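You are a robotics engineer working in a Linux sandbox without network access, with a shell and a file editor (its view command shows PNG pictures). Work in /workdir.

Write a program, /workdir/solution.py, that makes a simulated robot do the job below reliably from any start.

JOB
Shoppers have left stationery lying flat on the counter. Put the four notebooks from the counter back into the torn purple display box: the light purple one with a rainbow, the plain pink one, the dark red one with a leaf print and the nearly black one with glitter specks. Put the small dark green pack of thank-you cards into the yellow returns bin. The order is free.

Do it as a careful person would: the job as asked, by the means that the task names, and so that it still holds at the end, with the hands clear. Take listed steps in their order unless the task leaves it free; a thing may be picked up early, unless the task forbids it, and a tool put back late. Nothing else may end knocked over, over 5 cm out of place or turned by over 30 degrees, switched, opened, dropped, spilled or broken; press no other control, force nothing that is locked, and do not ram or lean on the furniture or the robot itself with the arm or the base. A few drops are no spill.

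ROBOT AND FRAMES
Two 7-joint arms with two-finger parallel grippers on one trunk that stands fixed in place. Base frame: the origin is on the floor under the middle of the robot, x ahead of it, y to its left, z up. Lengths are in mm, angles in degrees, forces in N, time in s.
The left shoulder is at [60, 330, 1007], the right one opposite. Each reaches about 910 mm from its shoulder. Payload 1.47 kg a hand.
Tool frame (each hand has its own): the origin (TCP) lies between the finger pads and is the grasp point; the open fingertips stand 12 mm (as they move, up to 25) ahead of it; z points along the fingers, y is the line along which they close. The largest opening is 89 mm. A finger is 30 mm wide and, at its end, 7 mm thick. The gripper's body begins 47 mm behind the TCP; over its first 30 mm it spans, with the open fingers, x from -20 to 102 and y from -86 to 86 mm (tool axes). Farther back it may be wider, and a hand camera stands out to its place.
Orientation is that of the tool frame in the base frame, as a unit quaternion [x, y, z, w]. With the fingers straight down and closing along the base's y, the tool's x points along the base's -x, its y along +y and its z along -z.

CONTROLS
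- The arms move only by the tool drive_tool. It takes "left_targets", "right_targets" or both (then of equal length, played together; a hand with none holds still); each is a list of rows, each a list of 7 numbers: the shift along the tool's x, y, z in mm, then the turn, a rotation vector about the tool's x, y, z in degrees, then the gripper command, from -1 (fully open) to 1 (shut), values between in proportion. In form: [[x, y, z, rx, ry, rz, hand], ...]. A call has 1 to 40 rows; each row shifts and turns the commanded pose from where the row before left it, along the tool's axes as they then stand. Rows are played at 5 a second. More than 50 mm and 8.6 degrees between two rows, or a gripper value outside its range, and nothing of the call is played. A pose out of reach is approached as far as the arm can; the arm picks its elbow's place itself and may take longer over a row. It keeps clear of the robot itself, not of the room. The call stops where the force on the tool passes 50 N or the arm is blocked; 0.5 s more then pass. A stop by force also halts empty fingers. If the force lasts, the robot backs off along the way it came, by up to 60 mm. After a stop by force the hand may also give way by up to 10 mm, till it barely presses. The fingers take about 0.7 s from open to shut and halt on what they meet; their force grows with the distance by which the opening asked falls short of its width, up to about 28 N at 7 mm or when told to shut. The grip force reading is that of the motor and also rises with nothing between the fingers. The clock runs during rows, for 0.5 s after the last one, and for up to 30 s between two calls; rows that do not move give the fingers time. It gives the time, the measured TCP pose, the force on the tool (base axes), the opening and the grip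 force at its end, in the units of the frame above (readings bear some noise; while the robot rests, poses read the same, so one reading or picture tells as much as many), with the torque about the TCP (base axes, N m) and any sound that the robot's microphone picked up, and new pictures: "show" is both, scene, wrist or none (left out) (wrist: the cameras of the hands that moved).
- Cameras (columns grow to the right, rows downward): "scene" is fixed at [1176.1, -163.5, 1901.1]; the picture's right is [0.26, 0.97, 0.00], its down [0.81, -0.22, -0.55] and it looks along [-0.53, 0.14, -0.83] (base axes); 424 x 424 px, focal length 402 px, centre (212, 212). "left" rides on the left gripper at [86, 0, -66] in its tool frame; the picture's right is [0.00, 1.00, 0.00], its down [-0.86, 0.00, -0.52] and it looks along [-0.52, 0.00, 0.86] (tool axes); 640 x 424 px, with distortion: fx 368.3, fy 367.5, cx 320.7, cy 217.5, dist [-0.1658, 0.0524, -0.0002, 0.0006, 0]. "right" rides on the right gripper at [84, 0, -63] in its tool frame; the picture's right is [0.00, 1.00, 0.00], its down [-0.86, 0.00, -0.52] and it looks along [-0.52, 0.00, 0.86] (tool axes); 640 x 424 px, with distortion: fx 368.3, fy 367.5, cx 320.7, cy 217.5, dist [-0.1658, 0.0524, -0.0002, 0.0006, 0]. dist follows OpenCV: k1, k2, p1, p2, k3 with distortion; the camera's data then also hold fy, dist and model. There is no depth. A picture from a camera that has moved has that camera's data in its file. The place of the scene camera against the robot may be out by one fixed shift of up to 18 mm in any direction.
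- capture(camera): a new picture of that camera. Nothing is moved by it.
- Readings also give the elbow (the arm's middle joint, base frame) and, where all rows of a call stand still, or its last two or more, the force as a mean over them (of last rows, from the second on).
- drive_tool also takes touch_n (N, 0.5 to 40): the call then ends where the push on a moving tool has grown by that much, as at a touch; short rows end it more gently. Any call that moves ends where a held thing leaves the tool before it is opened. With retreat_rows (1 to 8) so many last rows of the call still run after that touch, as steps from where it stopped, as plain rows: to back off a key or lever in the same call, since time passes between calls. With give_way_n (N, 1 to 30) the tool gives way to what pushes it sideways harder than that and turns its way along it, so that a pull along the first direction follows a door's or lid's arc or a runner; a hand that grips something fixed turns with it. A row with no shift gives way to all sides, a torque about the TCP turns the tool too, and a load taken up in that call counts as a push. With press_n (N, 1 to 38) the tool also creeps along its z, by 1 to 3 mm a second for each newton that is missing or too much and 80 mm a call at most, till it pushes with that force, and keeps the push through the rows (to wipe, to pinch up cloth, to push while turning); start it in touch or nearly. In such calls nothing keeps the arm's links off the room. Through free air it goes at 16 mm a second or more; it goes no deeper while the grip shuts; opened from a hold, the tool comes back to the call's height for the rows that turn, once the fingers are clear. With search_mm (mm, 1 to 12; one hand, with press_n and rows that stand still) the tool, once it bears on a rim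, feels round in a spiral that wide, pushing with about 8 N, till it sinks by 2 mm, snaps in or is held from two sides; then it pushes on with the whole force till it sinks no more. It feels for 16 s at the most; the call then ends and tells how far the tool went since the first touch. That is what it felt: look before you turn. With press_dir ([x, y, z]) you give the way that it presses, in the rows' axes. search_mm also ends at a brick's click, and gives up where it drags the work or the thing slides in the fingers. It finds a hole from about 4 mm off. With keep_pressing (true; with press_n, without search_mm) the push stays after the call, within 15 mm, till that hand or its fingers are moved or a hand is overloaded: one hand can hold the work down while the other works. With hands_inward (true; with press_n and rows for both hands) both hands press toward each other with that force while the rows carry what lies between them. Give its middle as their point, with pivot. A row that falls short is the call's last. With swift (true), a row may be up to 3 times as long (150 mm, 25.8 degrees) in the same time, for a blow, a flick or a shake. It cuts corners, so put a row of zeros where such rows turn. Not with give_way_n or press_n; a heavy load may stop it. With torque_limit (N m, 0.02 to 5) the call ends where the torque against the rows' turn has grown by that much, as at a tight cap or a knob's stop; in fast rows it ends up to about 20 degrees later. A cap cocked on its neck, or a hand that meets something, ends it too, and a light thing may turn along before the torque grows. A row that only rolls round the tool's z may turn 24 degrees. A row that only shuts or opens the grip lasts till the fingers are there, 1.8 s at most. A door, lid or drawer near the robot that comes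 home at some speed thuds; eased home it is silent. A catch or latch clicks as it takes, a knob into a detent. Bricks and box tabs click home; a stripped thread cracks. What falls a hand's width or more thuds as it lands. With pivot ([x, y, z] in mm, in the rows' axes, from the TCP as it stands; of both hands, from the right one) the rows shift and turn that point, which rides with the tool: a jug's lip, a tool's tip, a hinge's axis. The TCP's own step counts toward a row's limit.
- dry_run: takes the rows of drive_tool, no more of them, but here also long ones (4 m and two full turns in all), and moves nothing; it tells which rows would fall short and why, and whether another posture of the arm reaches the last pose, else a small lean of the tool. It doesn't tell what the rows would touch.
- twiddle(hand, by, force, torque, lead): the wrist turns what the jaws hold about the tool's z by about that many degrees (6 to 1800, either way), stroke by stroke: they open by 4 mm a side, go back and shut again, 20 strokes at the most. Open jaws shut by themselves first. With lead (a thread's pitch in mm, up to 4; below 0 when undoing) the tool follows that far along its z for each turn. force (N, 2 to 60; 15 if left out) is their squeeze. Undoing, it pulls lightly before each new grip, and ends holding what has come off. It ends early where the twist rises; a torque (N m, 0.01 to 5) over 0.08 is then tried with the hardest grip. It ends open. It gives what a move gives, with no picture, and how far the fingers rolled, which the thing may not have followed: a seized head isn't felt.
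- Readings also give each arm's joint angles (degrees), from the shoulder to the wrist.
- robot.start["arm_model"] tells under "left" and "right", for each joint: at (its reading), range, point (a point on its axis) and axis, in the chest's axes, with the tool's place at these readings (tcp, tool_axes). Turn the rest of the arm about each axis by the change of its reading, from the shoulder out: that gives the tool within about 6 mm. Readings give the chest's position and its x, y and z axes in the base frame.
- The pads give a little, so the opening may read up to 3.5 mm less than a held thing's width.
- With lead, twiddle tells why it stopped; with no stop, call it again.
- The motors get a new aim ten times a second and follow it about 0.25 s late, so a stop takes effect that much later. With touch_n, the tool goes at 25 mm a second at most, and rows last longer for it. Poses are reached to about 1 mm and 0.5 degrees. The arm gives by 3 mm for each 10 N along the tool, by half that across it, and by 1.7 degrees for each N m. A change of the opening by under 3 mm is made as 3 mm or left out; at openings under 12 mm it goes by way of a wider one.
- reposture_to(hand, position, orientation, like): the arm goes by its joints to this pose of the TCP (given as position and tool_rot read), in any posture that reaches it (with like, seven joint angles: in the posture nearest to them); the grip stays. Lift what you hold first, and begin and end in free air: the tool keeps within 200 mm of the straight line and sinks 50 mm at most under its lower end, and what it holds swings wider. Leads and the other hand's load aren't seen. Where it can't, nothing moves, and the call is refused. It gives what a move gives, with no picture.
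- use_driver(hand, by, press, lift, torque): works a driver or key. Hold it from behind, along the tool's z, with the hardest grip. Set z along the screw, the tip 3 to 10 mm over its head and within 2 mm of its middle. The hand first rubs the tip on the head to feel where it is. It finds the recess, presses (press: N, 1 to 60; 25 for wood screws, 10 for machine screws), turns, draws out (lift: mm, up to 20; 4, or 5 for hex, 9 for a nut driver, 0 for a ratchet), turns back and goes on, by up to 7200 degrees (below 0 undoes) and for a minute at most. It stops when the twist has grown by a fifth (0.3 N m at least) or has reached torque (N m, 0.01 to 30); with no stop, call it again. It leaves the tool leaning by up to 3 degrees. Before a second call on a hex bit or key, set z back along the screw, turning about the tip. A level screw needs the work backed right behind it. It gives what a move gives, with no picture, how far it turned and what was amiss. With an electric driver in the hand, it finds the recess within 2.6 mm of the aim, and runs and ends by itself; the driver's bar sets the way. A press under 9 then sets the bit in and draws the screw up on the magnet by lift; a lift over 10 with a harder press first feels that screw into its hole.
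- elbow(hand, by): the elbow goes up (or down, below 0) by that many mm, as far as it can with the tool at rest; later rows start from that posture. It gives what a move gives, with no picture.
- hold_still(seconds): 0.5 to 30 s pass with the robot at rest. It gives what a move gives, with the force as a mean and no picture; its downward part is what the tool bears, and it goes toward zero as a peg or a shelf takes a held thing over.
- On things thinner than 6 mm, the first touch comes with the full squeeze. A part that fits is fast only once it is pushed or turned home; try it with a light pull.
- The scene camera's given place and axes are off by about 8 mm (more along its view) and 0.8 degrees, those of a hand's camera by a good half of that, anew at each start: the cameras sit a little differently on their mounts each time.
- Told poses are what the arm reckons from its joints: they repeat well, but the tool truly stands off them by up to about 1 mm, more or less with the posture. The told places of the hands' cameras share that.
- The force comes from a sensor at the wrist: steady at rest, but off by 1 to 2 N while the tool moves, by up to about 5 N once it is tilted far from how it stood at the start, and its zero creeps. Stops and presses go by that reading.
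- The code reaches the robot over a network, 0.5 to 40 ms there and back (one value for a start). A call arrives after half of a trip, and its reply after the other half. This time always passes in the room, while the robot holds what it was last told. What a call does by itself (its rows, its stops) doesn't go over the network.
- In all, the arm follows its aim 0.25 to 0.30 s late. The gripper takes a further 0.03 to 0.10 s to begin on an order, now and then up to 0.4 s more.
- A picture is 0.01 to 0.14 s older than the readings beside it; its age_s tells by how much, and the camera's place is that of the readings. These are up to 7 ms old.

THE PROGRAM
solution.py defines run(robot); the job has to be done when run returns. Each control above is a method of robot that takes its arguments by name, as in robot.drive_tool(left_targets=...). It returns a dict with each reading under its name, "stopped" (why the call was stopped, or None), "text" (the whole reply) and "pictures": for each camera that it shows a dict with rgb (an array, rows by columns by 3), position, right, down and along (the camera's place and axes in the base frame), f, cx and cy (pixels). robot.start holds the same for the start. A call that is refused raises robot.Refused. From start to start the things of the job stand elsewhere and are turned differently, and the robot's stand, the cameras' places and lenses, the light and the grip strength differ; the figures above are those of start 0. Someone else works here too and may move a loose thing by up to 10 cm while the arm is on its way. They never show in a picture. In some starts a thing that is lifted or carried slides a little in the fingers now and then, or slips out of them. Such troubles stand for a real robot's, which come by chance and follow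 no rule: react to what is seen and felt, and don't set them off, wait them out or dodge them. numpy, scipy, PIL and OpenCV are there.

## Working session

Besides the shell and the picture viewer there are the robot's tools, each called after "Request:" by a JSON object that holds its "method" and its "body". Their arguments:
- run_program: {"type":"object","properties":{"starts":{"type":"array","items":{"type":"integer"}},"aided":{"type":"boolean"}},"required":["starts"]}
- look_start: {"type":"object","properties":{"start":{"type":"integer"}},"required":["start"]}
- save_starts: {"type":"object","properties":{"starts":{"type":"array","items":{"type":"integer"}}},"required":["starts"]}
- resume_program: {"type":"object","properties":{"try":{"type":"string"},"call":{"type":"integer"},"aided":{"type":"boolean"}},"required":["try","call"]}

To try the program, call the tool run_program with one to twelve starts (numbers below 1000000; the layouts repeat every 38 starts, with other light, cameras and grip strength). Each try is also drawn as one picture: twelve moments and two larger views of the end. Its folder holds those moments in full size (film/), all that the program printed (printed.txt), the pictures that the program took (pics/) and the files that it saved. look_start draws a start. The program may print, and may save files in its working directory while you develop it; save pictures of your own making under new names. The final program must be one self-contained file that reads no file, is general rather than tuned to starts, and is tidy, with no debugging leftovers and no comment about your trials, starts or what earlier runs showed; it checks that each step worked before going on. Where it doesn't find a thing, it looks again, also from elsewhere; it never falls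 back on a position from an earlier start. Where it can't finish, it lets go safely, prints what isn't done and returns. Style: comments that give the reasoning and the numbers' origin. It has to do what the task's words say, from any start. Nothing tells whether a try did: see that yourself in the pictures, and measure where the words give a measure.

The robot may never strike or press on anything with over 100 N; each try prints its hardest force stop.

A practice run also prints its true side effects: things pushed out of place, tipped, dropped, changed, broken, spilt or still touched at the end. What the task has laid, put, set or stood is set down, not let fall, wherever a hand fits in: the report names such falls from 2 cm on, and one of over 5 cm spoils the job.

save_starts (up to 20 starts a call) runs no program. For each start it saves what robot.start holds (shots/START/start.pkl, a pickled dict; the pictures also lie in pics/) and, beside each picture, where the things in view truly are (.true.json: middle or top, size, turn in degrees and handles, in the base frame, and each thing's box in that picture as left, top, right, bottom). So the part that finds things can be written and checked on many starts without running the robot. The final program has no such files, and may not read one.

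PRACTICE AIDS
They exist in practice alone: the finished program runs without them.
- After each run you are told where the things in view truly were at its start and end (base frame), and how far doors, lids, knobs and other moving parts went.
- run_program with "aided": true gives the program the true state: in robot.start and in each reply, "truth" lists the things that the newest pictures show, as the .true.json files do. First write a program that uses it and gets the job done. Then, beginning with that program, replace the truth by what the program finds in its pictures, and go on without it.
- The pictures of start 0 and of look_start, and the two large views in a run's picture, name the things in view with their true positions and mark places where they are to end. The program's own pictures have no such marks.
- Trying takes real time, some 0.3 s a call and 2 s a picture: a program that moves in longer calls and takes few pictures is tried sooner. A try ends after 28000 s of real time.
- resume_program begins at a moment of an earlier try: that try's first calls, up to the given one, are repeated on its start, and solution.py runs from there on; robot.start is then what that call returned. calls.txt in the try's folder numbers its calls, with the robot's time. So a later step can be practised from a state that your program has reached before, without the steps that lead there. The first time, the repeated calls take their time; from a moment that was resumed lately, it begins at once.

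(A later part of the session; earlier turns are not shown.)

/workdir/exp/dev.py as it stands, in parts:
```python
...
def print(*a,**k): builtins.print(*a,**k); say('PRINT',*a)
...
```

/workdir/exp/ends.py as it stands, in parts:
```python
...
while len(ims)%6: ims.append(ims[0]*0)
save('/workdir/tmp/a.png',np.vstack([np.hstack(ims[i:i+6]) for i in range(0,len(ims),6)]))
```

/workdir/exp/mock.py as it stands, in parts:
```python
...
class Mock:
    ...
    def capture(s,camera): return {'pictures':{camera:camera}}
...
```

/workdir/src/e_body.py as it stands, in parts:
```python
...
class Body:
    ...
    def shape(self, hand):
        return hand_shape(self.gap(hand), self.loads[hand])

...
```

```bash
cd /workdir && wc -l src/*.py && cat src/h_job.py
```

```text
   180 src/a_base.py
   499 src/b_vision.py
    78 src/c_kin.py
   130 src/d_space.py
   345 src/e_body.py
    84 src/f_lane.py
   217 src/g_plan.py
   561 src/h_job.py
  2094 total
# --------------------------------------------------------------------------------------- job

BEAR_N, TOUCH_N = 2.0, 3.0  # just over the force sensor's error of 1 to 2 N in motion
PRESS_N = 7.0  # a fingertip grips a cover about twice as well as the counter does, so this drags it
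TRIES, STROKES = 8, 14  # for each thing, and for each try; two or three strokes are mostly enough
LANE_SPOTS = (-150, -400, -650, -900, -1150)  # along the counter, one camera view apart


class Job:
    """What is known of the counter, and the steps that tidy it."""

    def __init__(self, robot):
        self.robot, self.body = robot, Body(robot, self.risk)
        self.shoulders = {hand: arm.shoulder for hand, arm in self.body.arms.items()}
        self.counter = None
        self.homes = {}  # the places of the box and the bin
        self.overviews = {}  # for each of them, the scene camera's view when it was measured
        self.places = {}  # of the things on the counter, where last seen
        self.edge_seen = None  # the thing last seen in one picture with the counter's edge
        self.feet = {1: FIRST_FOOT, -1: FIRST_FOOT}  # free from here on, at the box's two side walls
        self.done = set()
        self.plans = {}  # kept while the room stays the same
        self.last_pinch = None
        self.shunned = []  # places on the edge that no arm could get to after all
        self.doubted = None  # where the fingers last came down and the thing did not seem to be

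    def left(self):
        return [flat for flat in FLATS if flat not in self.done]

    # ---- looking

    def furnish(self, without=None, corner_known=True, all_found=True):
        """Tells the body what is in the room. What isn't found yet is allowed for generously."""
        room = [solid(self.counter, *piece) for piece in FURNITURE]
        for kind, place in self.homes.items():
            room += container_solids(kind, place)
        for flat, place in self.places.items():  # these matter where they overhang
            if flat != without:
                room.append(solid(place, *np.outer((flat.length, flat.width), (-0.5, 0.5)), (TOP - 4, TOP)))
        if len(self.homes) < 2 or not all_found:
            room.append(solid(self.counter, (60, 760), (-2000, 0), (TOP, TOP + BOX_BACK + 15)))
        if not corner_known:
            room += [solid(self.counter, (0, 310), (-2000, 2000), (0, TOP)),
                     solid(self.counter, (310, 800), (-2000, 2000), (0, 1700))]
        self.body.room = room

    def snap(self, camera):
        return self.body.view(camera, self.robot.capture(camera=camera)["pictures"][camera], self.counter)

    def look(self, point, distance, aside=None, facing=None):
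        """A view of a point from a hand's camera; with aside, from well away from that view. A
        loaded hand looks for itself, or it would have to be parked high up with its load."""
        body, point = self.body, np.array([*point[:2], TOP])
        shapes = ({hand: body.shape(hand) for hand in HANDS if body.loads[hand]}
                  or dict.fromkeys(HANDS, hand_shape(OPEN)))
        avoid = None if aside is None else aside.eye
        moves = [move for hand, shape in shapes.items()
                 for move in look_moves(hand, self.shoulders[hand], shape, point, distance, facing, avoid)]
        hand = body.begin(moves).hand
        if body.loads[hand] is None:
            body.grip(hand, OPEN)
        return self.snap(hand)

    def hulls(self, kinds=("box", "bin")):
        return [hull for kind, place in self.homes.items() if kind in kinds
                for hull in container_hulls(kind, place)]

    def find_counter(self):
        """The hands start over the counter; tipped where they are, their cameras see its edge."""
        body = self.body
        views = [body.view("scene", body.state["pictures"]["scene"], None)]
        own = {hand: [body.view(hand, body.state["pictures"][hand], None)] for hand in HANDS}
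        for tip in (24, 14, -50):  # toward the stand, still more so, and then away from it
            for hand in HANDS:
                position, rotation = body.pose(hand)
                position[0] -= 2 * max(tip, 0)  # so that the wrist doesn't swing out over the counter
                with contextlib.suppress(Trouble):
                    body.glide(hand, [(position, turn((0, 1, 0), tip) @ rotation)])
                own[hand].append(self.snap(hand))
                shift = find_mount(own[hand], *body.pose(hand))
                body.mounts[hand] = body.mounts[hand] + shift
                for view in own[hand]:
                    view.eye = view.eye + shift @ view.basis
            views[1:] = own["left"] + own["right"]
            front = find_front(views[1:])
            if front is not None:
                break
        else:
            raise Trouble("the counter is not to be seen")
        # The left end is trusted once two views agree on it, the later one from nearly above.
        # While none shows it, the camera moves left by half the width of a view.
        corner, close = find_corner(views[1:], front), None
        spot = max(into_place(front, view.eye)[1] for view in views[1:])
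        for _ in range(6):
            guess, spot = corner, spot + 200 if corner is None else into_place(front, corner)[1] - 130
            self.counter = combine(front, (0, spot + 130, 0))
            self.furnish(corner_known=False)
            close = self.look(from_place(front, (130, spot)), 420, aside=close)
            views.append(close)
            corner = find_corner([close], front)
            if corner is not None and guess is not None and is_near(corner, guess, 35):
                self.counter = corner
                return views
        raise Trouble("the counter's end is not to be seen")

    def find_home(self, kind, views=(), aside=None):
        """Finds the box or the bin, and measures it in a close view."""
        near = self.homes.get(kind)
        if near is None:
            near = find_container(views, kind, self.counter)
        view = aside
        for spot in (None, None, *LANE_SPOTS):
            if near is not None:
                view = self.look(near, 400, aside=view)
                hidden = self.hulls(["box"] if kind == "bin" else [])  # the box is the taller one
                near = find_container([view.without(hidden)], kind, self.counter, near)
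                if near is not None:
                    self.homes[kind], self.overviews[kind] = near, self.snap("scene")
                    self.furnish()
                    return view
            wide = (self.snap("scene") if spot is None
                    else self.look(from_place(self.counter, (300, spot)), 480))
            near = find_container([wide], kind, self.counter)
        raise Trouble(f"the {kind} is not to be seen")

    def spot(self, flat, view, near):
        """Finds a thing in a view, and the counter's edge beside it: measured in one picture, the
        overhang is free of the camera's own error."""
        view = view.without(self.hulls())
        found = find_flat([view], flat, self.counter, near)
        if found is None:
            return False
        self.places[flat], self.edge_seen = found, None
        self.body.lost.pop(flat, None)
        shift = front_edge(view, self.counter, found) if view.on_hand else None
        if shift is not None:
            self.counter, self.edge_seen = combine(self.counter, (shift, 0, 0)), flat
        self.furnish(flat)
        return True

    def glance(self, views):
        """Keeps up with the things that show in views taken for another purpose. Such a view may be
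        out by some 30 mm, so only a larger change counts."""
        views = [view.without(self.hulls()) for view in views]
        for flat in self.left():
            near = self.places.get(flat)
            found = find_flat(views, flat, self.counter, near)
            if found is not None and (near is None or not is_near(found, near, 35)):
                self.places[flat] = found

    def find(self, flat):
        """Gets a close view of a thing: where it was, from two sides, then all along the counter."""
        view = None
        for spot in (None, None, *LANE_SPOTS, None):
            near = self.places.get(flat)
            for _ in range(2 if near is not None else 0):
                view = self.look(near, 300, aside=view)
                if self.spot(flat, view, near):
                    return
            self.places.pop(flat, None)
            with contextlib.suppress(Trouble):
                self.glance([self.snap("scene") if spot is None
                             else self.look(from_place(self.counter, (170, spot)), 460)])
        raise Trouble(f"the {flat.name} is not to be seen on the counter")

    # ---- planning

    def footprints(self):
        """What stands on the counter, as (place in the counter's frame, half sizes)."""
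        box, bin_ = (relative(self.counter, self.homes[kind]) for kind in ("box", "bin"))
        return [*FOOTPRINTS, (box, (BOX_X, BOX_Y)), (bin_, (BIN_X, BIN_Y)),
                (combine(box, (-FLAP_REACH / 2, 0, 0)), (FLAP_REACH / 2, BOX_GAP))]

    def risk(self, middles, rotations):
        """A load is best carried low, and so that a slip would leave it on the bare counter, where
        it can be picked up again. One that lands on an edge topples toward either face."""
        high = middles[:, 2] - TOP
        topple = rotations[:, :, 1] * (90, 90, 0)
        x, y, _ = into_place(self.counter, np.concatenate([middles + topple, middles - topple])).T
        places = np.column_stack([x, y, 0 * x])
        apart = np.min([separation(places, (0, 0), *piece) for piece in self.footprints()], 0)
        landing = 12 * ramp(np.minimum(x, -y), 60 + np.tile(high, 2) / 5, -30) + 3 * ramp(apart, 90, 0)
        return landing.reshape(2, -1).max(0) + 3 * ramp(high, 110, 400)

    def deliveries(self, hand, load):
        home = self.homes[load.flat.home]
        if load.flat.home == "bin":
            return lay_moves(hand, load, home)
        return stand_moves(hand, self.shoulders[hand], load, home, self.feet)

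    def carriers(self, flat):
        """The hands that can put a thing where it belongs, each with its ways to begin that."""
        def ways(hand, slack):
            found = []
            for move in sorted(self.deliveries(hand, Load(flat, PINCH_DEPTH[flat.home][1])),
                               key=lambda m: m.cost):
                if not found or move.cost < min(cost for cost, _ in found) + 100:
                    found += self.body.entries(move, slack)
            return found

        if flat.home not in self.plans:
            found = {hand: ways(hand, 3) for hand in HANDS}
            if not any(found.values()):
                found = {hand: ways(hand, 0) for hand in HANDS}
            self.plans[flat.home] = {hand: found[hand] for hand in HANDS if found[hand]}
        return self.plans[flat.home]

    def pinches(self, flat, place):
        """The ways to pinch a thing at this place, for the hands that can also take it home."""
        if any(is_near(place, bad, 45, 12) for bad in self.shunned):
            return []
        return [replace(move, onward=ways) for hand, ways in self.carriers(flat).items()
                for move in pinch_moves(hand, flat, self.counter, place)]

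    def shun(self, place):
        """Rules out a place on the edge from which the pinch has proved impossible."""
        self.shunned.append(place)
        self.plans = {}

    def station_cost(self, flat, place):
        """The cost of pinching at this place on the edge, with room to spare for a stroke's error,
        and of putting the thing away from there."""
        key = flat.home, *np.round(place)
        if key not in self.plans:
            self.plans[key] = min((cost for move in self.pinches(flat, place)
                                   for cost, _ in self.body.entries(move, 7)), default=np.inf)
        return self.plans[key]

    def way_to_edge(self, flat):
        """The cheapest way to slide a thing to where it can be pinched: (cost, lane, goal)."""
        loose = [(relative(self.counter, place), (f.length / 2, f.width / 2))
                 for f, place in self.places.items() if f != flat]
        lane = Lane(flat, relative(self.counter, self.places[flat]), self.footprints(), loose,
                    into_place(self.counter, list(self.shoulders.values()))[:, :2])
        options = []  # lying aslant, a thing can be pinched where the stand is close to the counter
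        for y, slant in lattice(np.arange(-1200.0, -50, 30), np.arange(-60, 61, 15)):
            x = pinch_inset(flat, slant, PINCH_DEPTH[flat.home][1], 0.75 * most_aside(flat, slant))
            if x > 17:  # or it would be about to tip over the edge
                goal = np.array([x, y, slant - flat.pinch_yaw])
                options.append((lane.costs[lane.node(goal)] + 2 * abs(slant), goal))
        best = np.inf, lane, None
        least = min((cost for ways in self.carriers(flat).values() for cost, _ in ways), default=np.inf)
        for cost, goal in sorted(options, key=lambda option: option[0]):
            if cost + least + 380 >= best[0]:  # about the least for turning a load upright and carrying it
                break
            cost += self.station_cost(flat, goal)
            if cost < best[0]:
                best = cost, lane, goal
        return best

    # ---- handling

    def slide(self, flat):
        """One stroke of the way to the edge, with a look before and after."""
        body = self.body
        _, lane, goal = self.way_to_edge(flat)
        if goal is None:
            raise Trouble(f"there is no place to pinch the {flat.name}")
        if is_near(lane.start, goal, 6, 2.5):  # it is there, yet can't be pinched
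            self.shun(goal)
            return
        move = body.begin(
            replace(move, cost=move.cost + 1.5 * left + 100 * (left > 0))
            for end, left in lane.choices(goal) for hand in HANDS
            for move in stroke_moves(hand, self.shoulders[hand], flat, self.counter, lane.start, end))
        body.grip(move.hand, OPEN)
        if self.spot(flat, self.snap(move.hand), self.places[flat]):
            move = self.aim(flat, move)
            if move is None:
                return
            self.drag(flat, move)
            if self.spot(flat, self.snap(move.hand), self.places[flat]):
                return
        self.find(flat)

    def aim(self, flat, move):
        """A stroke fitted to where the thing now shows. None if it has to be planned anew, as when
        the thing has been moved while the arm was on its way."""
        planned, end = move.detail
        start = relative(self.counter, self.places[flat])
        if not is_near(start, planned, 25, 8):
            return None
        start[2] = planned[2] + wrap(start[2] - planned[2], 180)
        if end[0] < min(40, start[0] - 3) and self.edge_seen != flat:  # keep off an edge that isn't seen
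            end = np.array([min(40, start[0]), *end[1:]])
        position, rotation, _ = move.steps[1]
        alike = min(stroke_moves(move.hand, self.shoulders[move.hand], flat, self.counter, start, end),
                    key=lambda m: np.linalg.norm(m.steps[1][0] - position)
                    + 100 * np.linalg.norm(m.steps[1][1] - rotation), default=None)
        return alike if alike is not None and self.body.entries(alike, -6, here=True) else None

    def drag(self, flat, move):
        """Feels for the cover and, if it is there, presses on it through the stroke."""
        body, hand, (start, end) = self.body, move.hand, move.detail
        before, above, first, *way, lifted, after = move.steps
        body.glide(hand, [above])
        touched = body.glide(hand, [(first[0] - UP * 10, first[1])], (4, 5), touch_n=TOUCH_N)
        offset = body.pose(hand)[0][2] - first[0][2]
        # Lower by most of its thickness, the fingers have missed it and are on the counter.
        if not (touched and offset > -5 and self.is_under(hand, flat, raised=offset > 15)):
            body.glide(hand, [above, before])
            return
        way = circling([(p + UP * offset, r) for p, r, _ in (first, *way)], circles(start, end))
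        body.glide(hand, way[1:], (12, 3.5), press_n=PRESS_N, press_dir=(first[1].T @ -UP).tolist())
        self.places[flat] = combine(self.counter, end)
        body.glide(hand, [lifted], (12, 5))
        body.glide(hand, [after])

    def is_under(self, hand, flat, raised):
        """A stroke on a thing that has just been moved could push it off the counter, so it is
        checked with the fingers on it. A doubt that a fresh look has proved wrong is not repeated:
        a thing that is felt too high then just lies with one end on something."""
        place = self.places[flat]
        if self.doubted is not None and is_near(place, self.doubted, 15):
            return True
        is_there = not raised and lies_at(self.snap(hand).without(self.hulls()), flat, place)
        self.doubted = None if is_there else place
        return is_there

    def ways_to_pinch(self, flat):
        return self.pinches(flat, relative(self.counter, self.places[flat]))

    def pinch(self, move):
        """From the start of its move, takes a thing by its faces and lifts it."""
        body, hand, (load, grasp) = self.body, move.hand, move.detail
        _, before, (_, rotation, _), _, *lift = move.steps
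        flat, ahead = load.flat, rotation[:, 2]
        body.grip(hand, PINCH_GAP)
        if flat in self.places:  # the view is too flat to measure in, but shows if it has been moved
            seen = find_flat([self.snap(hand).without(self.hulls())], flat, self.counter, self.places[flat])
            if seen is not None and not is_near(seen, self.places[flat], 22):
                self.places[flat] = seen
                raise Trouble(f"the {flat.name} has been moved")
        body.glide(hand, [before])
        if body.glide(hand, [(grasp, rotation)], (8, 5), touch_n=TOUCH_N + 1):
            short = (grasp - body.pose(hand)[0]) @ ahead + 5  # and 5 mm back, to be clear of the counter
            if load.depth - short < PINCH_DEPTH[flat.home][0] - 6:
                raise Trouble(f"the fingers met something short of the {flat.name}")
            load, grasp = Load(flat, load.depth - short), grasp - ahead * short
            body.glide(hand, [(grasp, rotation)])
        body.grip(hand, 0)
        body.loads[hand], self.last_pinch, self.edge_seen = load, move, None
        self.places.pop(flat, None)
        body.lost.pop(flat, None)
        body.check_load(hand)
        body.glide(hand, [(grasp + UP * 20, rotation)], (8, 5))
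        body.glide(hand, lift, (20, 5))

    def set_down(self, hand, pose):
        """Lowers the load from above this pose till it bears, with little more than its weight."""
        for below in (14, SAG):
            if self.body.glide(hand, [(pose[0] - UP * below, pose[1])], (3, 5), touch_n=BEAR_N):
                return
        raise Trouble("the load found nothing to stand on")

    def let_go(self, hand, gap):
        self.body.loads[hand] = None
        self.body.grip(hand, gap)

    def approach(self, hand):
        """Carries a load to the start of its way in; returns that move."""
        load = self.body.loads[hand]
        move, kind = self.body.begin(self.deliveries(hand, load)), load.flat.home
        if has_shifted(self.overviews[kind], self.snap("scene"), kind, self.homes[kind]):
            raise Trouble(f"the {kind} has been moved")
        return move

    def stand(self, hand):
        """Stands a notebook in the box; let go, it tips against the wall or the one before it."""
        body, move = self.body, self.approach(hand)
        *way, foot, lifted, away = move.steps
        body.glide(hand, way, (20, 5))
        self.set_down(hand, foot)
        self.let_go(hand, RELEASE_GAP)
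        side, stood = move.detail
        self.feet[side] = stood + NEXT_FOOT
        body.glide(hand, [lifted], (6, 5))
        body.glide(hand, [away])

    def lay(self, hand):
        """Sets the pack's free edge down in the bin, then lets the held edge down over a finger."""
        body, load = self.body, self.body.loads[hand]
        move = self.approach(hand)
        *way, foot = move.steps
        body.glide(hand, way, (20, 5))
        self.set_down(hand, foot)
        ways = body.rank(release_moves(hand, body.pose(hand), load, *move.detail), 3, here=True, slack=-6)
        out = next((way for _, way, _ in ways if body.can_run(way)), None)
        self.let_go(hand, out.detail if out else RELEASE_GAP)
        if out is None:
            position, rotation = body.pose(hand)
            body.glide(hand, [(position - rotation[:, 2] * 28, rotation), way[0]], (6, 3))
        else:
            body.glide(hand, out.steps[1:], (6, 3))

    def put_back(self, pinch):
        """Lays a load down where it was picked up, by the same way backward."""
        body, hand = self.body, pinch.hand
        body.begin([replace(pinch, steps=pinch.steps[:2:-1], onward=None)])
        above, before, (_, rotation, _), *lift = pinch.steps
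        body.glide(hand, lift[::-1], (20, 5))
        body.glide(hand, [(pinch.detail[1], rotation)], (3, 5), touch_n=BEAR_N)
        self.let_go(hand, PINCH_GAP)
        body.glide(hand, [before, above])

    def deliver(self, hand):
        """Takes a load to its container, which is measured anew after any mishap."""
        body, flat = self.body, self.body.loads[hand].flat
        for attempt in range(4):
            try:
                if attempt:
                    self.find_home(flat.home)
                return (self.stand if flat.home == "box" else self.lay)(hand)
            except (Trouble, self.robot.Refused) as trouble:
                if body.loads[hand] is None:
                    raise
                print(f"{flat.name}: {trouble}")
                body.back_off(hand)
                if body.loads[hand] is None:
                    raise
        raise Trouble(f"there is no way into the {flat.home}")

    def is_home(self, flat):
        """Looks into the container and round it, if need be from two sides."""
        view = None
        for _ in range(2):
            view = self.find_home(flat.home, aside=view)
            self.places.pop(flat, None)
            self.glance([view])
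            if flat in self.places:
                return False
            if shows_inside(view, flat, self.homes[flat.home]):
                self.done.add(flat)
                self.body.lost.pop(flat, None)
                self.shunned = []
                return True
        return False

    def strays(self):
        """The last check: things that were counted as put away but lie on the counter after all."""
        for hand in HANDS:
            self.body.park(hand)
        overview = self.snap("scene").without(self.hulls())
        for flat in FLATS:
            near = find_flat([overview], flat, self.counter)
            if near is not None and self.spot(flat, self.look(near, 300), near):
                self.done.remove(flat)
        return self.left()

    def put_away(self, flat):
        """Slides a thing till it can be pinched, takes it home and checks that it is there."""
        self.furnish(flat)
        self.plans = {}
        for _ in range(STROKES):
            if self.body.rank(self.ways_to_pinch(flat)):
                if self.edge_seen == flat:
                    break
                self.find(flat)
                if self.body.rank(self.ways_to_pinch(flat)):
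                    break
            self.slide(flat)
        else:
            raise Trouble("it would not come to the edge")
        try:
            move = self.body.begin(self.ways_to_pinch(flat))
        except NoWay:
            self.shun(relative(self.counter, self.places[flat]))
            raise
        self.pinch(move)
        self.deliver(move.hand)
        if not self.is_home(flat):
            raise Trouble(f"it does not show in the {flat.home}")

    def retrieve(self, flat):
        """Looks for a thing where it has slipped. Mostly it lies flat again. If it stands on its
        edge, which shows best from the sides, it is taken from above and put away."""
        body, (middle, rotation) = self.body, self.body.lost[flat]
        self.furnish(all_found=False)
        views = [None]
        for _ in range(2):
            views.append(self.look(middle, 400, aside=views[-1]))
            if self.spot(flat, views[-1], middle):
                return
        for side in (1, -1):
            with contextlib.suppress(NoWay):
                views.append(self.look(middle, 440, facing=bearing(side * rotation[:, 1])))
        self.furnish()
        pose = find_upright(views[1:], flat, middle)
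        half = (BOX_X, BOX_Y) if flat.home == "box" else (BIN_X, BIN_Y)
        if pose is None or (abs(into_place(self.homes[flat.home], pose[0])[:2]) < half).all():
            return  # it may have come down where it belongs
        with contextlib.suppress(NoWay):
            move = body.begin(replace(move, onward=ways) for hand, ways in self.carriers(flat).items()
                              for move in upright_moves(hand, flat, *pose))
            self.pinch(move)
            self.deliver(move.hand)

    def survey(self):
        """Finds the counter, the box, the bin and the five things."""
        views = self.find_counter()
        self.furnish()
        views += [self.find_home(kind, views) for kind in ("box", "bin")]
        self.glance(views)
        for flat in FLATS:
            if flat not in self.places:
                with contextlib.suppress(Trouble):
                    self.find(flat)

    def effort(self, flat):
        """What is easiest to get to the edge goes first, which clears the way for the rest. The
        pack goes late, so that it is carried over bare counter."""
        if flat not in self.places:  # one that has slipped may lie in the way, so it is looked for now
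            return 0 if flat in self.body.lost else 9999
        return min(self.way_to_edge(flat)[0], 9000) + 600 * (flat.home == "bin")

    def work(self):
        """Each thing gets two tries in a row, then the others have their turn."""
        failures = dict.fromkeys(FLATS, 0)
        while todo := [flat for flat in self.left() or self.strays() if failures[flat] < TRIES]:
            self.furnish()
            self.plans = {}
            flat = min(todo, key=lambda f: (failures[f] // 2, self.effort(f)))
            try:
                if flat in self.body.lost:
                    self.retrieve(flat)
                if flat not in self.places and failures[flat] and self.is_home(flat):
                    continue
                if flat not in self.places or failures[flat]:
                    self.find(flat)
                self.put_away(flat)
            except (Trouble, self.robot.Refused) as trouble:
                print(f"{flat.name}: {trouble}")
                failures[flat] += 1
                self.recover()

    def recover(self):
        """Gets both hands empty and clear of everything."""
        body = self.body
        for hand in HANDS:
            with contextlib.suppress(Trouble, self.robot.Refused):
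                if body.loads[hand] is not None:
                    self.put_back(self.last_pinch)
            with contextlib.suppress(Trouble, self.robot.Refused):
                if body.loads[hand] is not None:  # as a last resort, straight down from where it is
                    position, rotation = body.pose(hand)
                    body.glide(hand, [(position - UP * 400, rotation)], (8, 5), touch_n=BEAR_N)
            body.loads[hand] = None
            if body.asked[hand] < RELEASE_GAP:
                body.grip(hand, PINCH_GAP)
            body.back_off(hand)


def run(robot):
    job = Job(robot)
    try:
        job.survey()
        job.work()
    except (Trouble, robot.Refused) as trouble:
        print(trouble)
    for flat in job.left():
        print(f"Not done: the {flat.name} is not in the {flat.home}.")
```

```bash
cd /workdir && python3 - <<'E'
import cv2,numpy as np
d='runs/032_start169/pics/'
names=['130_scene','135_left','138_left','143_left','146_left','149_left','154_left','159_left','172_right','175_right','178_right','181_right','188_scene']
ims=[]
for n in names[:12]:
    im=cv2.imread(d+n+'.png'); 
    c=np.zeros((424,640,3),np.uint8); c[:,:im.shape[1]]=im
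    cv2.putText(c,n,(5,20),0,0.7,(0,255,255),2); ims.append(cv2.resize(c,(480,318)))
cv2.imwrite('tmp/a.png',np.vstack([np.hstack(ims[i:i+3]) for i in range(0,12,3)]))
E
cat src/e_body.py
```

```text
# ------------------------------------------------------------------------------------ motion

WRIST, WRIST_REACH = 247.0, 720.0  # from the TCP back to the wrist; from the shoulder out to it
JOINT_ROOM = 13.0  # nearer to a stop than this, the arm's own planner swings the elbow about
TRAVEL_ROOM, LINK_ROOM, HAND_ROOM = 25.0, 12.0, 2.0  # clearances kept
# Beyond these joint angles the robot may answer a posture with quite another one, in a wide swing.
TAME = np.array([[-160.0, -62, -148, 10, -148, 0, -160], [160, 76, 148, 158, 148, 148, 160]])
PARKED = np.array([0.0, -28, 0, 46, 0, 70, 0])  # upright, within 230 mm of the first axis
JOINT_WEIGHTS = np.array([1.0, 1.0, 0.8, 0.8, 0.5, 0.5, 0.3])  # how far each joint swings things


@dataclass
class Move:
    """A way of doing a step: tool poses to be run straight through, each with its hand shape."""
    hand: str
    steps: list  # of (position, rotation, shape)
    cost: float = 0.0
    detail: object = None
    onward: list = None  # of (cost, posture): the ways to begin the step after this one


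def swing(a, b):
    """How much an arm has to move between two postures."""
    return np.linalg.norm((a - b) * JOINT_WEIGHTS, axis=-1)


class Body:
    """The robot's two arms: readings, collision checks, planning and moving."""

    def __init__(self, robot, risk):
        """risk: how bad it would be to lose a load, as a function of its poses."""
        self.robot, self.state, self.risk = robot, robot.start, risk
        chest = np.array(self.state["chest position"])
        self.arms = {hand: Arm(self.state["arm_model"][hand], chest) for hand in HANDS}
        self.asked = dict.fromkeys(HANDS, OPEN)  # the openings last ordered
        self.loads = dict.fromkeys(HANDS)
        self.lost = {}  # things that have slipped, each with its last pose in the hand
        self.mounts = dict.fromkeys(("scene", *HANDS), np.zeros(3))  # see View
        self.room = []  # the solids around the robot
        self.random = np.random.default_rng(0)

    def pose(self, hand):
        return (np.array(self.state[hand + "_position"], float),
                Rotation.from_quat(self.state[hand + "_tool_rot"]).as_matrix())

    def joints(self, hand):
        return np.array(self.state[hand + "_joint angles"], float)

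    def gap(self, hand):
        return self.state[hand + "_finger_gap"]

    def shape(self, hand):
        return hand_shape(self.gap(hand), self.loads[hand])

    def spheres(self, hand):
        """The centres and radii of the spheres that cover an arm as it now stands."""
        arm, (position, rotation) = self.arms[hand], self.pose(hand)
        centres, radii = placed(self.shape(hand), position[None], rotation[None])
        return np.vstack([arm.spheres(self.joints(hand))[0], centres[0]]), np.r_[arm.radii, radii]

    def view(self, camera, picture, counter):
        columns = lattice([60], [-330, 330], np.arange(760, 1000, 45))  # as in STAND
        centres, radii = zip(*map(self.spheres, HANDS), (columns, np.full(len(columns), 62)))
        return View(picture, self.mounts[camera], np.concatenate(centres), np.concatenate(radii), counter)

    def solids(self, hand, alone):
        """What this arm has to avoid; alone, the other arm is taken to be parked."""
        if alone:
            return self.room + STAND + [solid(self.arms[other(hand)].shoulder * (1, 1, 0),
                                              (0, 0), (0, 0), (1000, 1800), 130)]
        return self.room + STAND + [ball(c, r + 15) for c, r in zip(*self.spheres(other(hand))) if r >= 10]

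    def link_room(self, hand, q, solids):
        """The clearance of the links from the solids, and of the hand from its own upper arm."""
        arm = self.arms[hand]
        centres = arm.spheres(q)
        upper = arm.links < 3  # these always touch their own column
        room = clearance(solids, centres[:, ~upper], arm.radii[~upper])
        room = np.minimum(room, clearance(self.room + STAND[:2], centres[:, upper], arm.radii[upper]))
        parts, radii = placed(np.array([[0, 0, -40, 70], [70, 0, -75, 40]]), *arm.pose(q))
        apart = np.linalg.norm(parts[:, :, None] - centres[:, None, arm.links < 4], axis=-1)
        return np.minimum(room, (apart - radii[:, None] - arm.radii[arm.links < 4]).min((1, 2)))

    # ---- planning

    def entries(self, move, slack=0.0, here=False):
        """The postures from which a move can be run through, as (cost, posture).
        slack asks for more room all round; here, for the posture that the arm is in."""
        arm, solids = self.arms[move.hand], self.solids(move.hand, alone=not here)
        if any(np.linalg.norm(p - r[:, 2] * WRIST - arm.shoulder) > WRIST_REACH for p, r, _ in move.steps):
            return []
        track = [move.steps[0][:2]]
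        for start, end in zip([move.steps[0]] + move.steps, move.steps):
            if clearance(solids, *placed(end[2], *between(start, end, (8, 3)))).min() < HAND_ROOM:
                return []
            track += zip(*between(start, end, (45, 14)))
        now, random = self.joints(move.hand), np.random.default_rng(0)  # like questions, like answers
        seeds = np.vstack([now, now + random.normal(0, 20, (5, 7)),
                           random.uniform(arm.low, arm.high, (50, 7)) * 0.8])
        entry, miss = arm.solve([now], *track[0], 6) if here else arm.solve(seeds, *track[0], 22, True)
        entry = entry[miss < 1.5]
        entry = entry[np.unique(np.round(entry / 15), axis=0, return_index=True)[1]]
        q, worst = entry, np.zeros(len(entry))
        for position, rotation in track[1:]:  # the robot follows rows by least joint motion, too
            if not len(q):
                break
            moved, miss = arm.solve(q, position, rotation, 3)
            stops = np.minimum(moved - arm.low, arm.high - moved).min(1) - JOINT_ROOM - slack
            room = self.link_room(move.hand, moved, solids) - LINK_ROOM - slack
            jump = abs(moved - q).max(1)  # large near a singular posture
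            worst = np.maximum(worst, 6 * np.maximum(25 - stops, 0) + 3 * np.maximum(50 - room, 0)
                               + 10 * np.maximum(jump - 15, 0))
            good = (miss < 1.5) & (stops > 0) & (room > 0) & (jump < 28)
            entry, q, worst = entry[good], moved[good], worst[good]
        costs = move.cost + worst + 3 * np.maximum(-35 - entry[:, 1], 0)  # it avoids leaning far back
        costs += 15 * abs(entry - np.clip(entry, *TAME)).sum(1)
        if move.onward and len(q):
            later, postures = map(np.array, zip(*move.onward))
            costs += (later + self.carry_costs(move.hand, q, postures)).min(1)
        return list(zip(costs, entry))

    def carry_costs(self, hand, starts, goals):
        """For each pair of postures. A load is best carried the short way, turned little, and
        without the elbow having to swing right round."""
        first, last = (self.arms[hand].pose(q)[1] for q in (starts, goals))
        cosines = (np.einsum("aij,bij->ab", first, last) - 1) / 2
        elbow = np.linalg.norm((starts[:, None] - goals)[..., :4], axis=-1)
        return (2 * swing(starts[:, None], goals) + 2 * np.degrees(np.arccos(np.clip(cosines, -1, 1)))
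                + 4 * np.maximum(elbow - 90, 0))

    def rank(self, moves, patience=25, **options):
        """The feasible ones among the moves as (cost, move, posture), cheapest first, with the way
        there included."""
        found, since = [], 0
        for move in sorted(moves, key=lambda m: m.cost):
            if found and (since > patience or move.cost > found[0][0]):
                break
            now = self.joints(move.hand)
            ways = [(cost + (swing(now, q) if self.loads[move.hand] is None
                             else self.carry_costs(move.hand, now[None], q[None]).item()), move, q)
                    for cost, q in self.entries(move, **options)]
            found = sorted(found + sorted(ways, key=lambda f: f[0])[:2], key=lambda f: f[0])
            since += bool(found)
        return found

    def route(self, hand, goal, choosy):
        """Postures that lead to the goal through free air, or None. A lazy roadmap: the links of
        the cheapest chain of random postures are checked and priced, till it stays the cheapest.
        A choosy search takes only the safest postures, and leaves a tight end more briskly."""
        arm, shape, load = self.arms[hand], self.shape(hand), self.loads[hand]
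        solids = self.solids(hand, alone=False)
        ends = np.array([self.joints(hand), goal])
        growth = 0.7 if choosy else 0.1  # mm of clearance to be gained per degree

        def room(q):
            return np.minimum(self.link_room(hand, q, solids),
                              clearance(solids, *placed(shape, *arm.pose(q))))

        def toll(q):
            return np.ones(len(q)) if load is None else 1 + self.risk(*load.at(*arm.pose(q)))

        def clear(q, tight=room(ends) - 4):
            away = abs(q[:, None] - ends).max(2)
            return room(q) >= np.minimum(TRAVEL_ROOM, (tight + growth * away).min(1))

        def price(a, b):
            """The factor on a link's length; 0 strikes the link out."""
            q = np.linspace(a, b, int(abs(b - a).max() / 2.5) + 2)
            return toll(q).mean() if clear(q).all() else 0

        def cheapest(costs):
            before, chain = dijkstra(costs, indices=1, return_predecessors=True)[1], [0]
            while before[chain[-1]] >= 0:
                chain.append(before[chain[-1]])
            return chain

        if 0 < price(*ends) < toll(ends).mean() + 0.1:
            return [goal]
        shares = self.random.uniform(0, 1, (400, 1))
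        spreads = self.random.choice([10, 20, 35, 55], (400, 1))
        nodes = ends[0] + shares * (goal - ends[0]) + spreads * self.random.normal(size=(400, 7))
        if load is not None:  # every other one is drawn to where the load goes the straight way
            (first, last), rotations = load.at(*arm.pose(ends))
            middles = first + shares[::2] * (last - first) + self.random.normal(0, 35, (200, 3))
            rotations = (Slerp([0, 1], Rotation.from_matrix(rotations))(shares[::2, 0])
                         * Rotation.from_rotvec(self.random.normal(0, 0.25, (200, 3)))).as_matrix()
            nodes[::2] = arm.solve(nodes[::2], middles - rotations @ load.middle, rotations, 6)[0]
        nodes = np.clip(nodes, *TAME)
        nodes = nodes[clear(nodes)]
        nodes = nodes[np.argsort(toll(nodes), kind="stable")[:150]] if choosy else nodes[:70]
        nodes = np.vstack([ends, nodes])
        lengths = swing(nodes[:, None], nodes) ** 1.1 + 10
        costs = lengths * (toll(nodes)[:, None] + toll(nodes)) / 2
        checked = np.zeros(costs.shape, bool)
        for _ in range(300):
            chain = cheapest(costs)
            fresh = [(a, b) for a, b in zip(chain, chain[1:]) if not checked[a, b]]
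            if not fresh:
                break
            for a, b in fresh:
                costs[a, b] = costs[b, a] = lengths[a, b] * price(nodes[a], nodes[b])
                checked[a, b] = checked[b, a] = True
                if not costs[a, b]:
                    break
        return list(nodes[cheapest(costs * checked)[1:]]) or None

    # ---- moving

    def track(self, hand, poses, pace):
        """The poses with so many put in between that none is over pace (mm, degrees) away."""
        return [pose for start, end in zip([self.pose(hand), *poses], poses)
                for pose in zip(*between(start, end, pace))]

    def rows(self, hand, track):
        """The argument of drive_tool for as much of a track as one call takes."""
        grip = np.clip(1 - 2 * self.asked[hand] / OPEN, -1, 1)
        rows = []
        for (start, own), (end, rotation) in zip([self.pose(hand), *track], track):
            twist = Rotation.from_matrix(own.T @ rotation).as_rotvec(degrees=True)
            rows.append([float(v) for v in (*own.T @ (end - start), *twist, grip)])
        return {hand + "_targets": rows[:40]}

    def glide(self, hand, poses, pace=(35, 7), **options):
        """Moves straight through the poses, by pace (mm, degrees) a row, within the robot's limits
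        of 50 mm and 8.6 degrees. With touch_n, tells whether it ended at a touch."""
        track = self.track(hand, poses, pace)
        while track:
            self.state = self.robot.drive_tool(**self.rows(hand, track), **options)
            self.check_load(hand)
            stopped, played = self.state["stopped"], 40
            if stopped and "left the tool" in stopped:
                # With the load still there, or none to lose, the robot has mistaken a pressed
                # thing for a held one.
                played = int(re.search(r"row (\d+)|$", stopped)[1] or 1)
                if played >= len(track):
                    track, poses = [], [self.pose(hand)]
            elif stopped and "touch_n" in options:
                return True
            elif stopped:
                raise Trouble(stopped)
            track = self.track(hand, track[played:], (pace[0] + 6, pace[1] + 1))
        miss = self.pose(hand)[0] - poses[-1][0]
        if np.linalg.norm(miss[:2] if "press_n" in options else miss) > 12:  # a press sets its own height
            raise Trouble(f"the {hand} hand fell short")
        return False

    def grip(self, hand, gap):
        self.asked[hand] = gap
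        if abs(self.gap(hand) - gap) > 3:
            self.state = self.robot.drive_tool(**self.rows(hand, [self.pose(hand)]))

    def check_load(self, hand):
        """The shut jaws read the thing's thickness, less up to 3.5 mm, for as long as it is there."""
        load = self.loads[hand]
        if load is not None and self.state["stopped"]:
            self.state = self.robot.hold_still(seconds=0.5) | {"stopped": self.state["stopped"]}
        if load is not None and not 2.5 < self.gap(hand) < load.flat.thick + 4:
            self.loads[hand], self.lost[load.flat] = None, load.at(*self.pose(hand))
            raise Trouble(f"the {load.flat.name} is not in the {hand} hand")

    def hop(self, hand, q):
        """Goes to a posture; tells whether the robot took it rather than another with that pose."""
        def reposture(goal):
            (position,), (rotation,) = self.arms[hand].pose(goal)
            self.state = self.robot.reposture_to(
                hand=hand, position=position.tolist(), like=goal.tolist(),
                orientation=Rotation.from_matrix(rotation).as_quat().tolist())

        came_from = self.joints(hand)
        reposture(q)
        self.check_load(hand)
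        if stopped := self.state["stopped"]:  # it met something unforeseen; only the way back is sure
            reposture(came_from)
            raise Trouble(stopped)
        return self.is_at(hand, q)

    def is_at(self, hand, q):
        """Whether no link stands farther from this posture than the clearances allow for."""
        arm, now = self.arms[hand], self.joints(hand)
        return (np.linalg.norm(arm.spheres(now) - arm.spheres(q), axis=-1).max() < 40
                and abs(now - q).max() < 25)

    def travel(self, hand, goal):
        """Takes an arm through free air to a posture, in hops short enough to keep to the route."""
        for choosy in (True, True, False, False, False):
            route = self.route(hand, goal, choosy)
            if route is None:
                continue
            hops = []
            for a, b in zip([self.joints(hand)] + route, route):
                span = abs((b - a) * np.maximum(JOINT_WEIGHTS, 0.6)).max()
                longest = 60 if self.loads[hand] is None else 30  # short hops are slower, too
                hops += list(np.linspace(a, b, int(span / longest) + 2)[1:]) if span > 1 else []
            with contextlib.suppress(self.robot.Refused):
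                if all(self.hop(hand, q) for q in hops[:-1]):
                    if hops:
                        self.hop(hand, hops[-1])
                    return True
        return False

    def park(self, hand):
        """Stands an arm up over its own column, out of the other's way."""
        arm, now, solids = self.arms[hand], self.joints(hand), self.solids(hand, alone=False)
        out = self.pose(hand)[0] - arm.shoulder
        if out[2] > 620 and np.hypot(*out[:2]) < 230:
            return True
        goals = PARKED + np.outer(np.arange(-150, 151, 30), np.eye(7)[0])
        room = np.minimum(self.link_room(hand, goals, solids),
                          clearance(solids, *placed(self.shape(hand), *arm.pose(goals))))
        costs = abs(goals[:, 0] - now[0] - now[2] / 2) + 5 * np.maximum(TRAVEL_ROOM + 15 - room, 0)
        return any(self.travel(hand, goal) for goal in goals[np.argsort(costs)[:3]])

    def can_run(self, move):
        """Whether a move runs from the present posture, by this model and by the robot's own."""
        if not self.entries(move, -6, here=True):
            return False
        rows = self.rows(move.hand, self.track(move.hand, move.steps, (400, 90)))
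        return not self.robot.dry_run(**rows).get(move.hand + " hand would fall short")

    def begin(self, moves):
        """Takes an arm to the start of the best of the moves that proves feasible; returns it."""
        for _, move, q in self.rank(moves)[:6]:
            if not self.park(other(move.hand)):  # the two are in each other's way
                self.park(move.hand)
            if self.park(other(move.hand)) and self.travel(move.hand, q) and self.can_run(move):
                return move
        raise NoWay("no arm has a way to do this step")

    def back_off(self, hand):
        """After a mishap: out along the roomiest of a few short ways."""
        position, rotation = self.pose(hand)
        solids, shape = self.solids(hand, alone=False), self.shape(hand)
        ways = [[(position - rotation[:, 2] * back, rotation),
                 (position - rotation[:, 2] * back + UP * up, rotation)]
                for back, up in ((0, 0), (0, 110), (60, 60), (110, 0))]

        def room(way):
            rooms = [clearance(solids, *placed(shape, *between(a, b, (8, 3))))
                     for a, b in zip([(position, rotation)] + way, way)]
            return 3 * min(np.concatenate(rooms).min(), 5) + min(rooms[-1][-1], 60)

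        with contextlib.suppress(Trouble, self.robot.Refused):
            self.glide(hand, max(ways, key=room), (15, 5))
```

View /workdir/tmp/a.png

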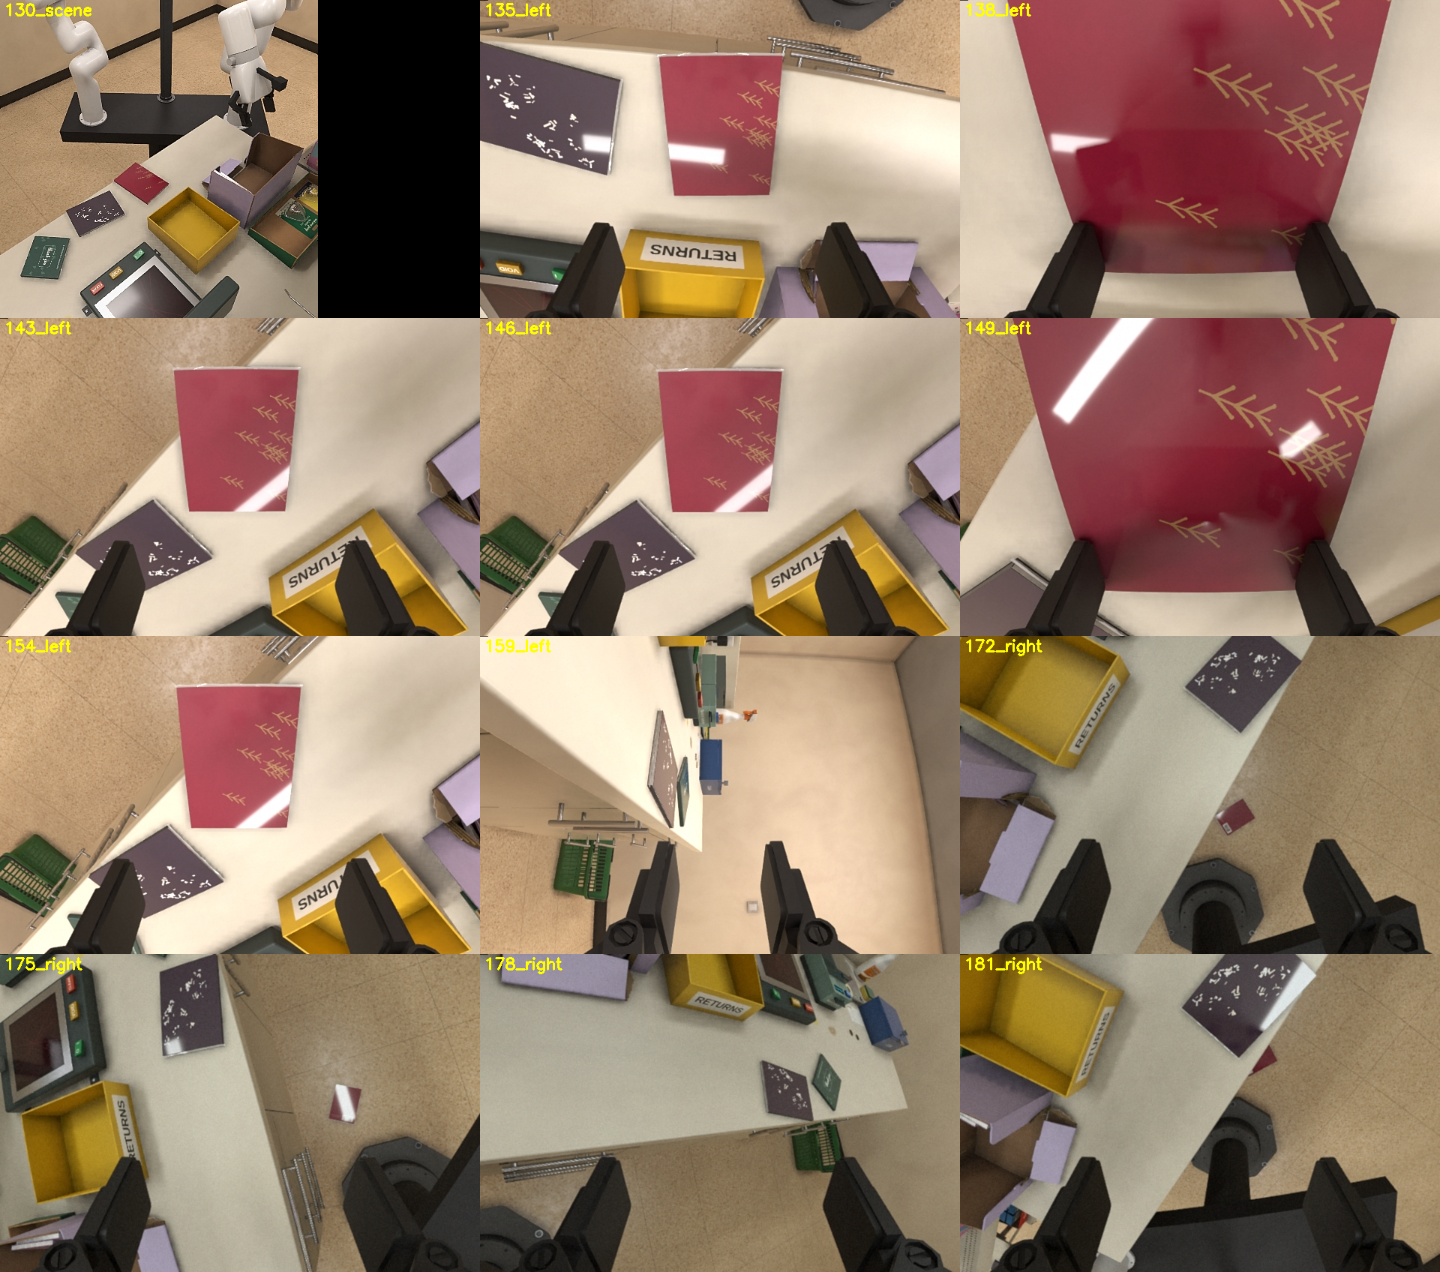

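```bash
cd /workdir && cat > solution.py <<'E'
import numpy as np
def run(robot):
    s=robot.start
    for k in s:
        if k not in('pictures','arm_model','truth','text'): print(k,s[k])
    print(s.get('text'))
    r=robot.capture(camera='scene')
    for t in r.get('truth',[]): print(t)
    r=robot.capture(camera='left')
E
```

```text
(no output)
```

Request:
{"method": "resume_program", "body": {"try": "032_start169", "call": 132, "aided": true}}

```text
start 169: the program ran to its end; ended at 232 s after 2 calls; force stops 0; side effects: none; picture: runs/033_start169/film.png
truly, at the start (base frame, mm): rainbow notebook middle [433.0, 66.0, 863.0], turned -64.0 degrees; torn display box top [566.0, 298.0, 863.0], turned -45.0 degrees; plain notebook middle [253.0, 214.0, 863.0], turned -123.0 degrees; leaf notebook middle [541.0, -60.0, 863.0], turned 143.0 degrees; glitter notebook middle [670.0, -193.0, 863.0], turned 34.0 degrees; small thank-you card pack middle [826.0, -305.0, 865.0], turned -1.0 degrees; returns bin middle [728.0, 106.0, 902.0], turned -45.0 degrees
truly, at the end (base frame, mm): rainbow notebook middle [626.0, 221.0, 936.0], turned -133.0 degrees; torn display box top [567.0, 297.0, 863.0], turned -45.0 degrees; plain notebook middle [632.0, 242.0, 936.0], turned 46.0 degrees; leaf notebook middle [506.0, -79.0, 863.0], turned 90.0 degrees; glitter notebook middle [670.0, -193.0, 863.0], turned 34.0 degrees; small thank-you card pack middle [826.0, -305.0, 865.0], turned -1.0 degrees; returns bin middle [728.0, 106.0, 902.0], turned -45.0 degrees; torn box flap middle [498.0, 216.0, 870.0], turned to -0.0 degrees (shut 88.0, open 0.0); price checker switch middle [826.0, -40.0, 899.0], turned to 12.0 degrees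 (shut -12.0, open 12.0); torn display box middle [566.0, 296.0, 944.0], turned -45.0 degrees; void key middle [881.0, -95.0, 898.0], slid to -0.0 (shut 0.0, open 3.0)
truly, parts that move: torn box flap turns from 88 (shut) to 0 (open) degrees: -0 at the start, -0 to -0 on the way, -0 at the end; top stock chest drawer slides from 0 (shut) to 615 (open) mm: 0 at the start, 0 to 0 on the way, 0 at the end; price checker switch turns from -12 (shut) to 12 (open) degrees: 12 at the start, 12 to 12 on the way, 12 at the end; void key slides from 0 (shut) to 3 (open) mm: -0 at the start, -0 to -0 on the way, -0 at the end; clear key slides from 0 (shut) to 3 (open) mm: -0 at the start, -0 to -0 on the way, -0 at the end; second stock chest drawer slides from 0 (shut) to 615 (open) mm: 0 at the start, 0 to 0 on the way, 0 at the end; left counter cupboard door turns from 0 (shut) to 108 (open) degrees: 0 at the start, 0 to 0 on the way, 0 at the end
stopped None
clock 231.7
left_position [485.0, -79.7, 1045.5]
left_tool_rot [0.003, 1.0, 0.002, 0.002]
left_force [-0.2, -0.6, -0.1]
left_torque [0.09, -0.02, 0.0]
left_finger_gap 88.9
left_grip_force 0.0
left_joint angles [24.7, 25.6, 27.1, 72.8, -11.7, 84.3, -129.6]
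left_elbow [203.0, 238.0, 1251.0]
right_position [152.7, -169.7, 1724.7]
right_tool_rot [0.602, 0.348, 0.623, -0.359]
right_force [0.0, 0.6, -0.5]
right_torque [0.06, -0.02, -0.04]
right_finger_gap 88.9
right_grip_force 0.1
right_joint angles [58.2, -27.8, -0.3, 45.7, 2.2, 70.2, -1.0]
right_elbow [13.0, -406.9, 1290.7]
chest position [-0.1, 0.0, 1007.0]
chest axes [[1.0, 0.0, 0.0], [0.0, 1.0, 0.0], [0.0, 0.0, 1.0]]
taken 
taken
{'name': 'rainbow notebook', 'centre': [626.0, 221.0, 936.0], 'size': [108.0, 152.0, 7.0], 'yaw': -133.0, 'tilt': 108, 'foot_top_z': [863.0, 1009.0]}
{'name': 'torn display box', 'top': [567.0, 297.0, 863.0], 'size': [226.0, 130.0], 'yaw': -45.0}
{'name': 'plain notebook', 'centre': [632.0, 242.0, 936.0], 'size': [108.0, 152.0, 7.0], 'yaw': 46.0, 'tilt': 70, 'foot_top_z': [863.0, 1008.0]}
{'name': 'leaf notebook', 'centre': [506.0, -79.0, 863.0], 'size': [108.0, 152.0, 7.0], 'yaw': 90.0, 'tilt': 0, 'foot_top_z': [860.0, 867.0]}
{'name': 'glitter notebook', 'centre': [670.0, -193.0, 863.0], 'size': [108.0, 152.0, 7.0], 'yaw': 34.0, 'tilt': 0, 'foot_top_z': [860.0, 867.0]}
{'name': 'small thank-you card pack', 'centre': [826.0, -305.0, 865.0], 'size': [125.0, 105.0, 10.0], 'yaw': -1.0, 'tilt': 0, 'foot_top_z': [860.0, 869.0]}
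{'name': 'returns bin', 'centre': [728.0, 106.0, 902.0], 'size': [170.0, 200.0, 85.0], 'yaw': -45.0, 'tilt': 0, 'foot_top_z': [860.0, 945.0]}
{'name': 'torn box flap', 'centre': [498.0, 216.0, 870.0], 'handles': [[477.0, 199.0, 868.0]], 'moves': 'turns', 'axis': [-0.74, 0.68, 0.0], 'pivot': [461.0, 291.0, 862.0], 'now': -0.0, 'shut_open': [88.0, 0.0]}
{'name': 'price checker switch', 'centre': [826.0, -40.0, 899.0], 'handles': [[834.0, -47.0, 901.0], [820.0, -34.0, 905.0]], 'moves': 'turns', 'axis': [0.71, 0.71, 0.0], 'pivot': [826.0, -40.0, 897.0], 'now': 12.0, 'shut_open': [-12.0, 12.0]}
{'name': 'torn display box', 'centre': [566.0, 296.0, 944.0], 'size': [258.0, 158.0, 168.0], 'yaw': -45.0, 'tilt': 0, 'foot_top_z': [860.0, 1028.0]}
{'name': 'void key', 'centre': [881.0, -95.0, 898.0], 'handles': [[881.0, -95.0, 902.0]], 'moves': 'slides', 'axis': [0.0, 0.0, -1.0], 'now': -0.0, 'shut_open': [0.0, 3.0]}
```

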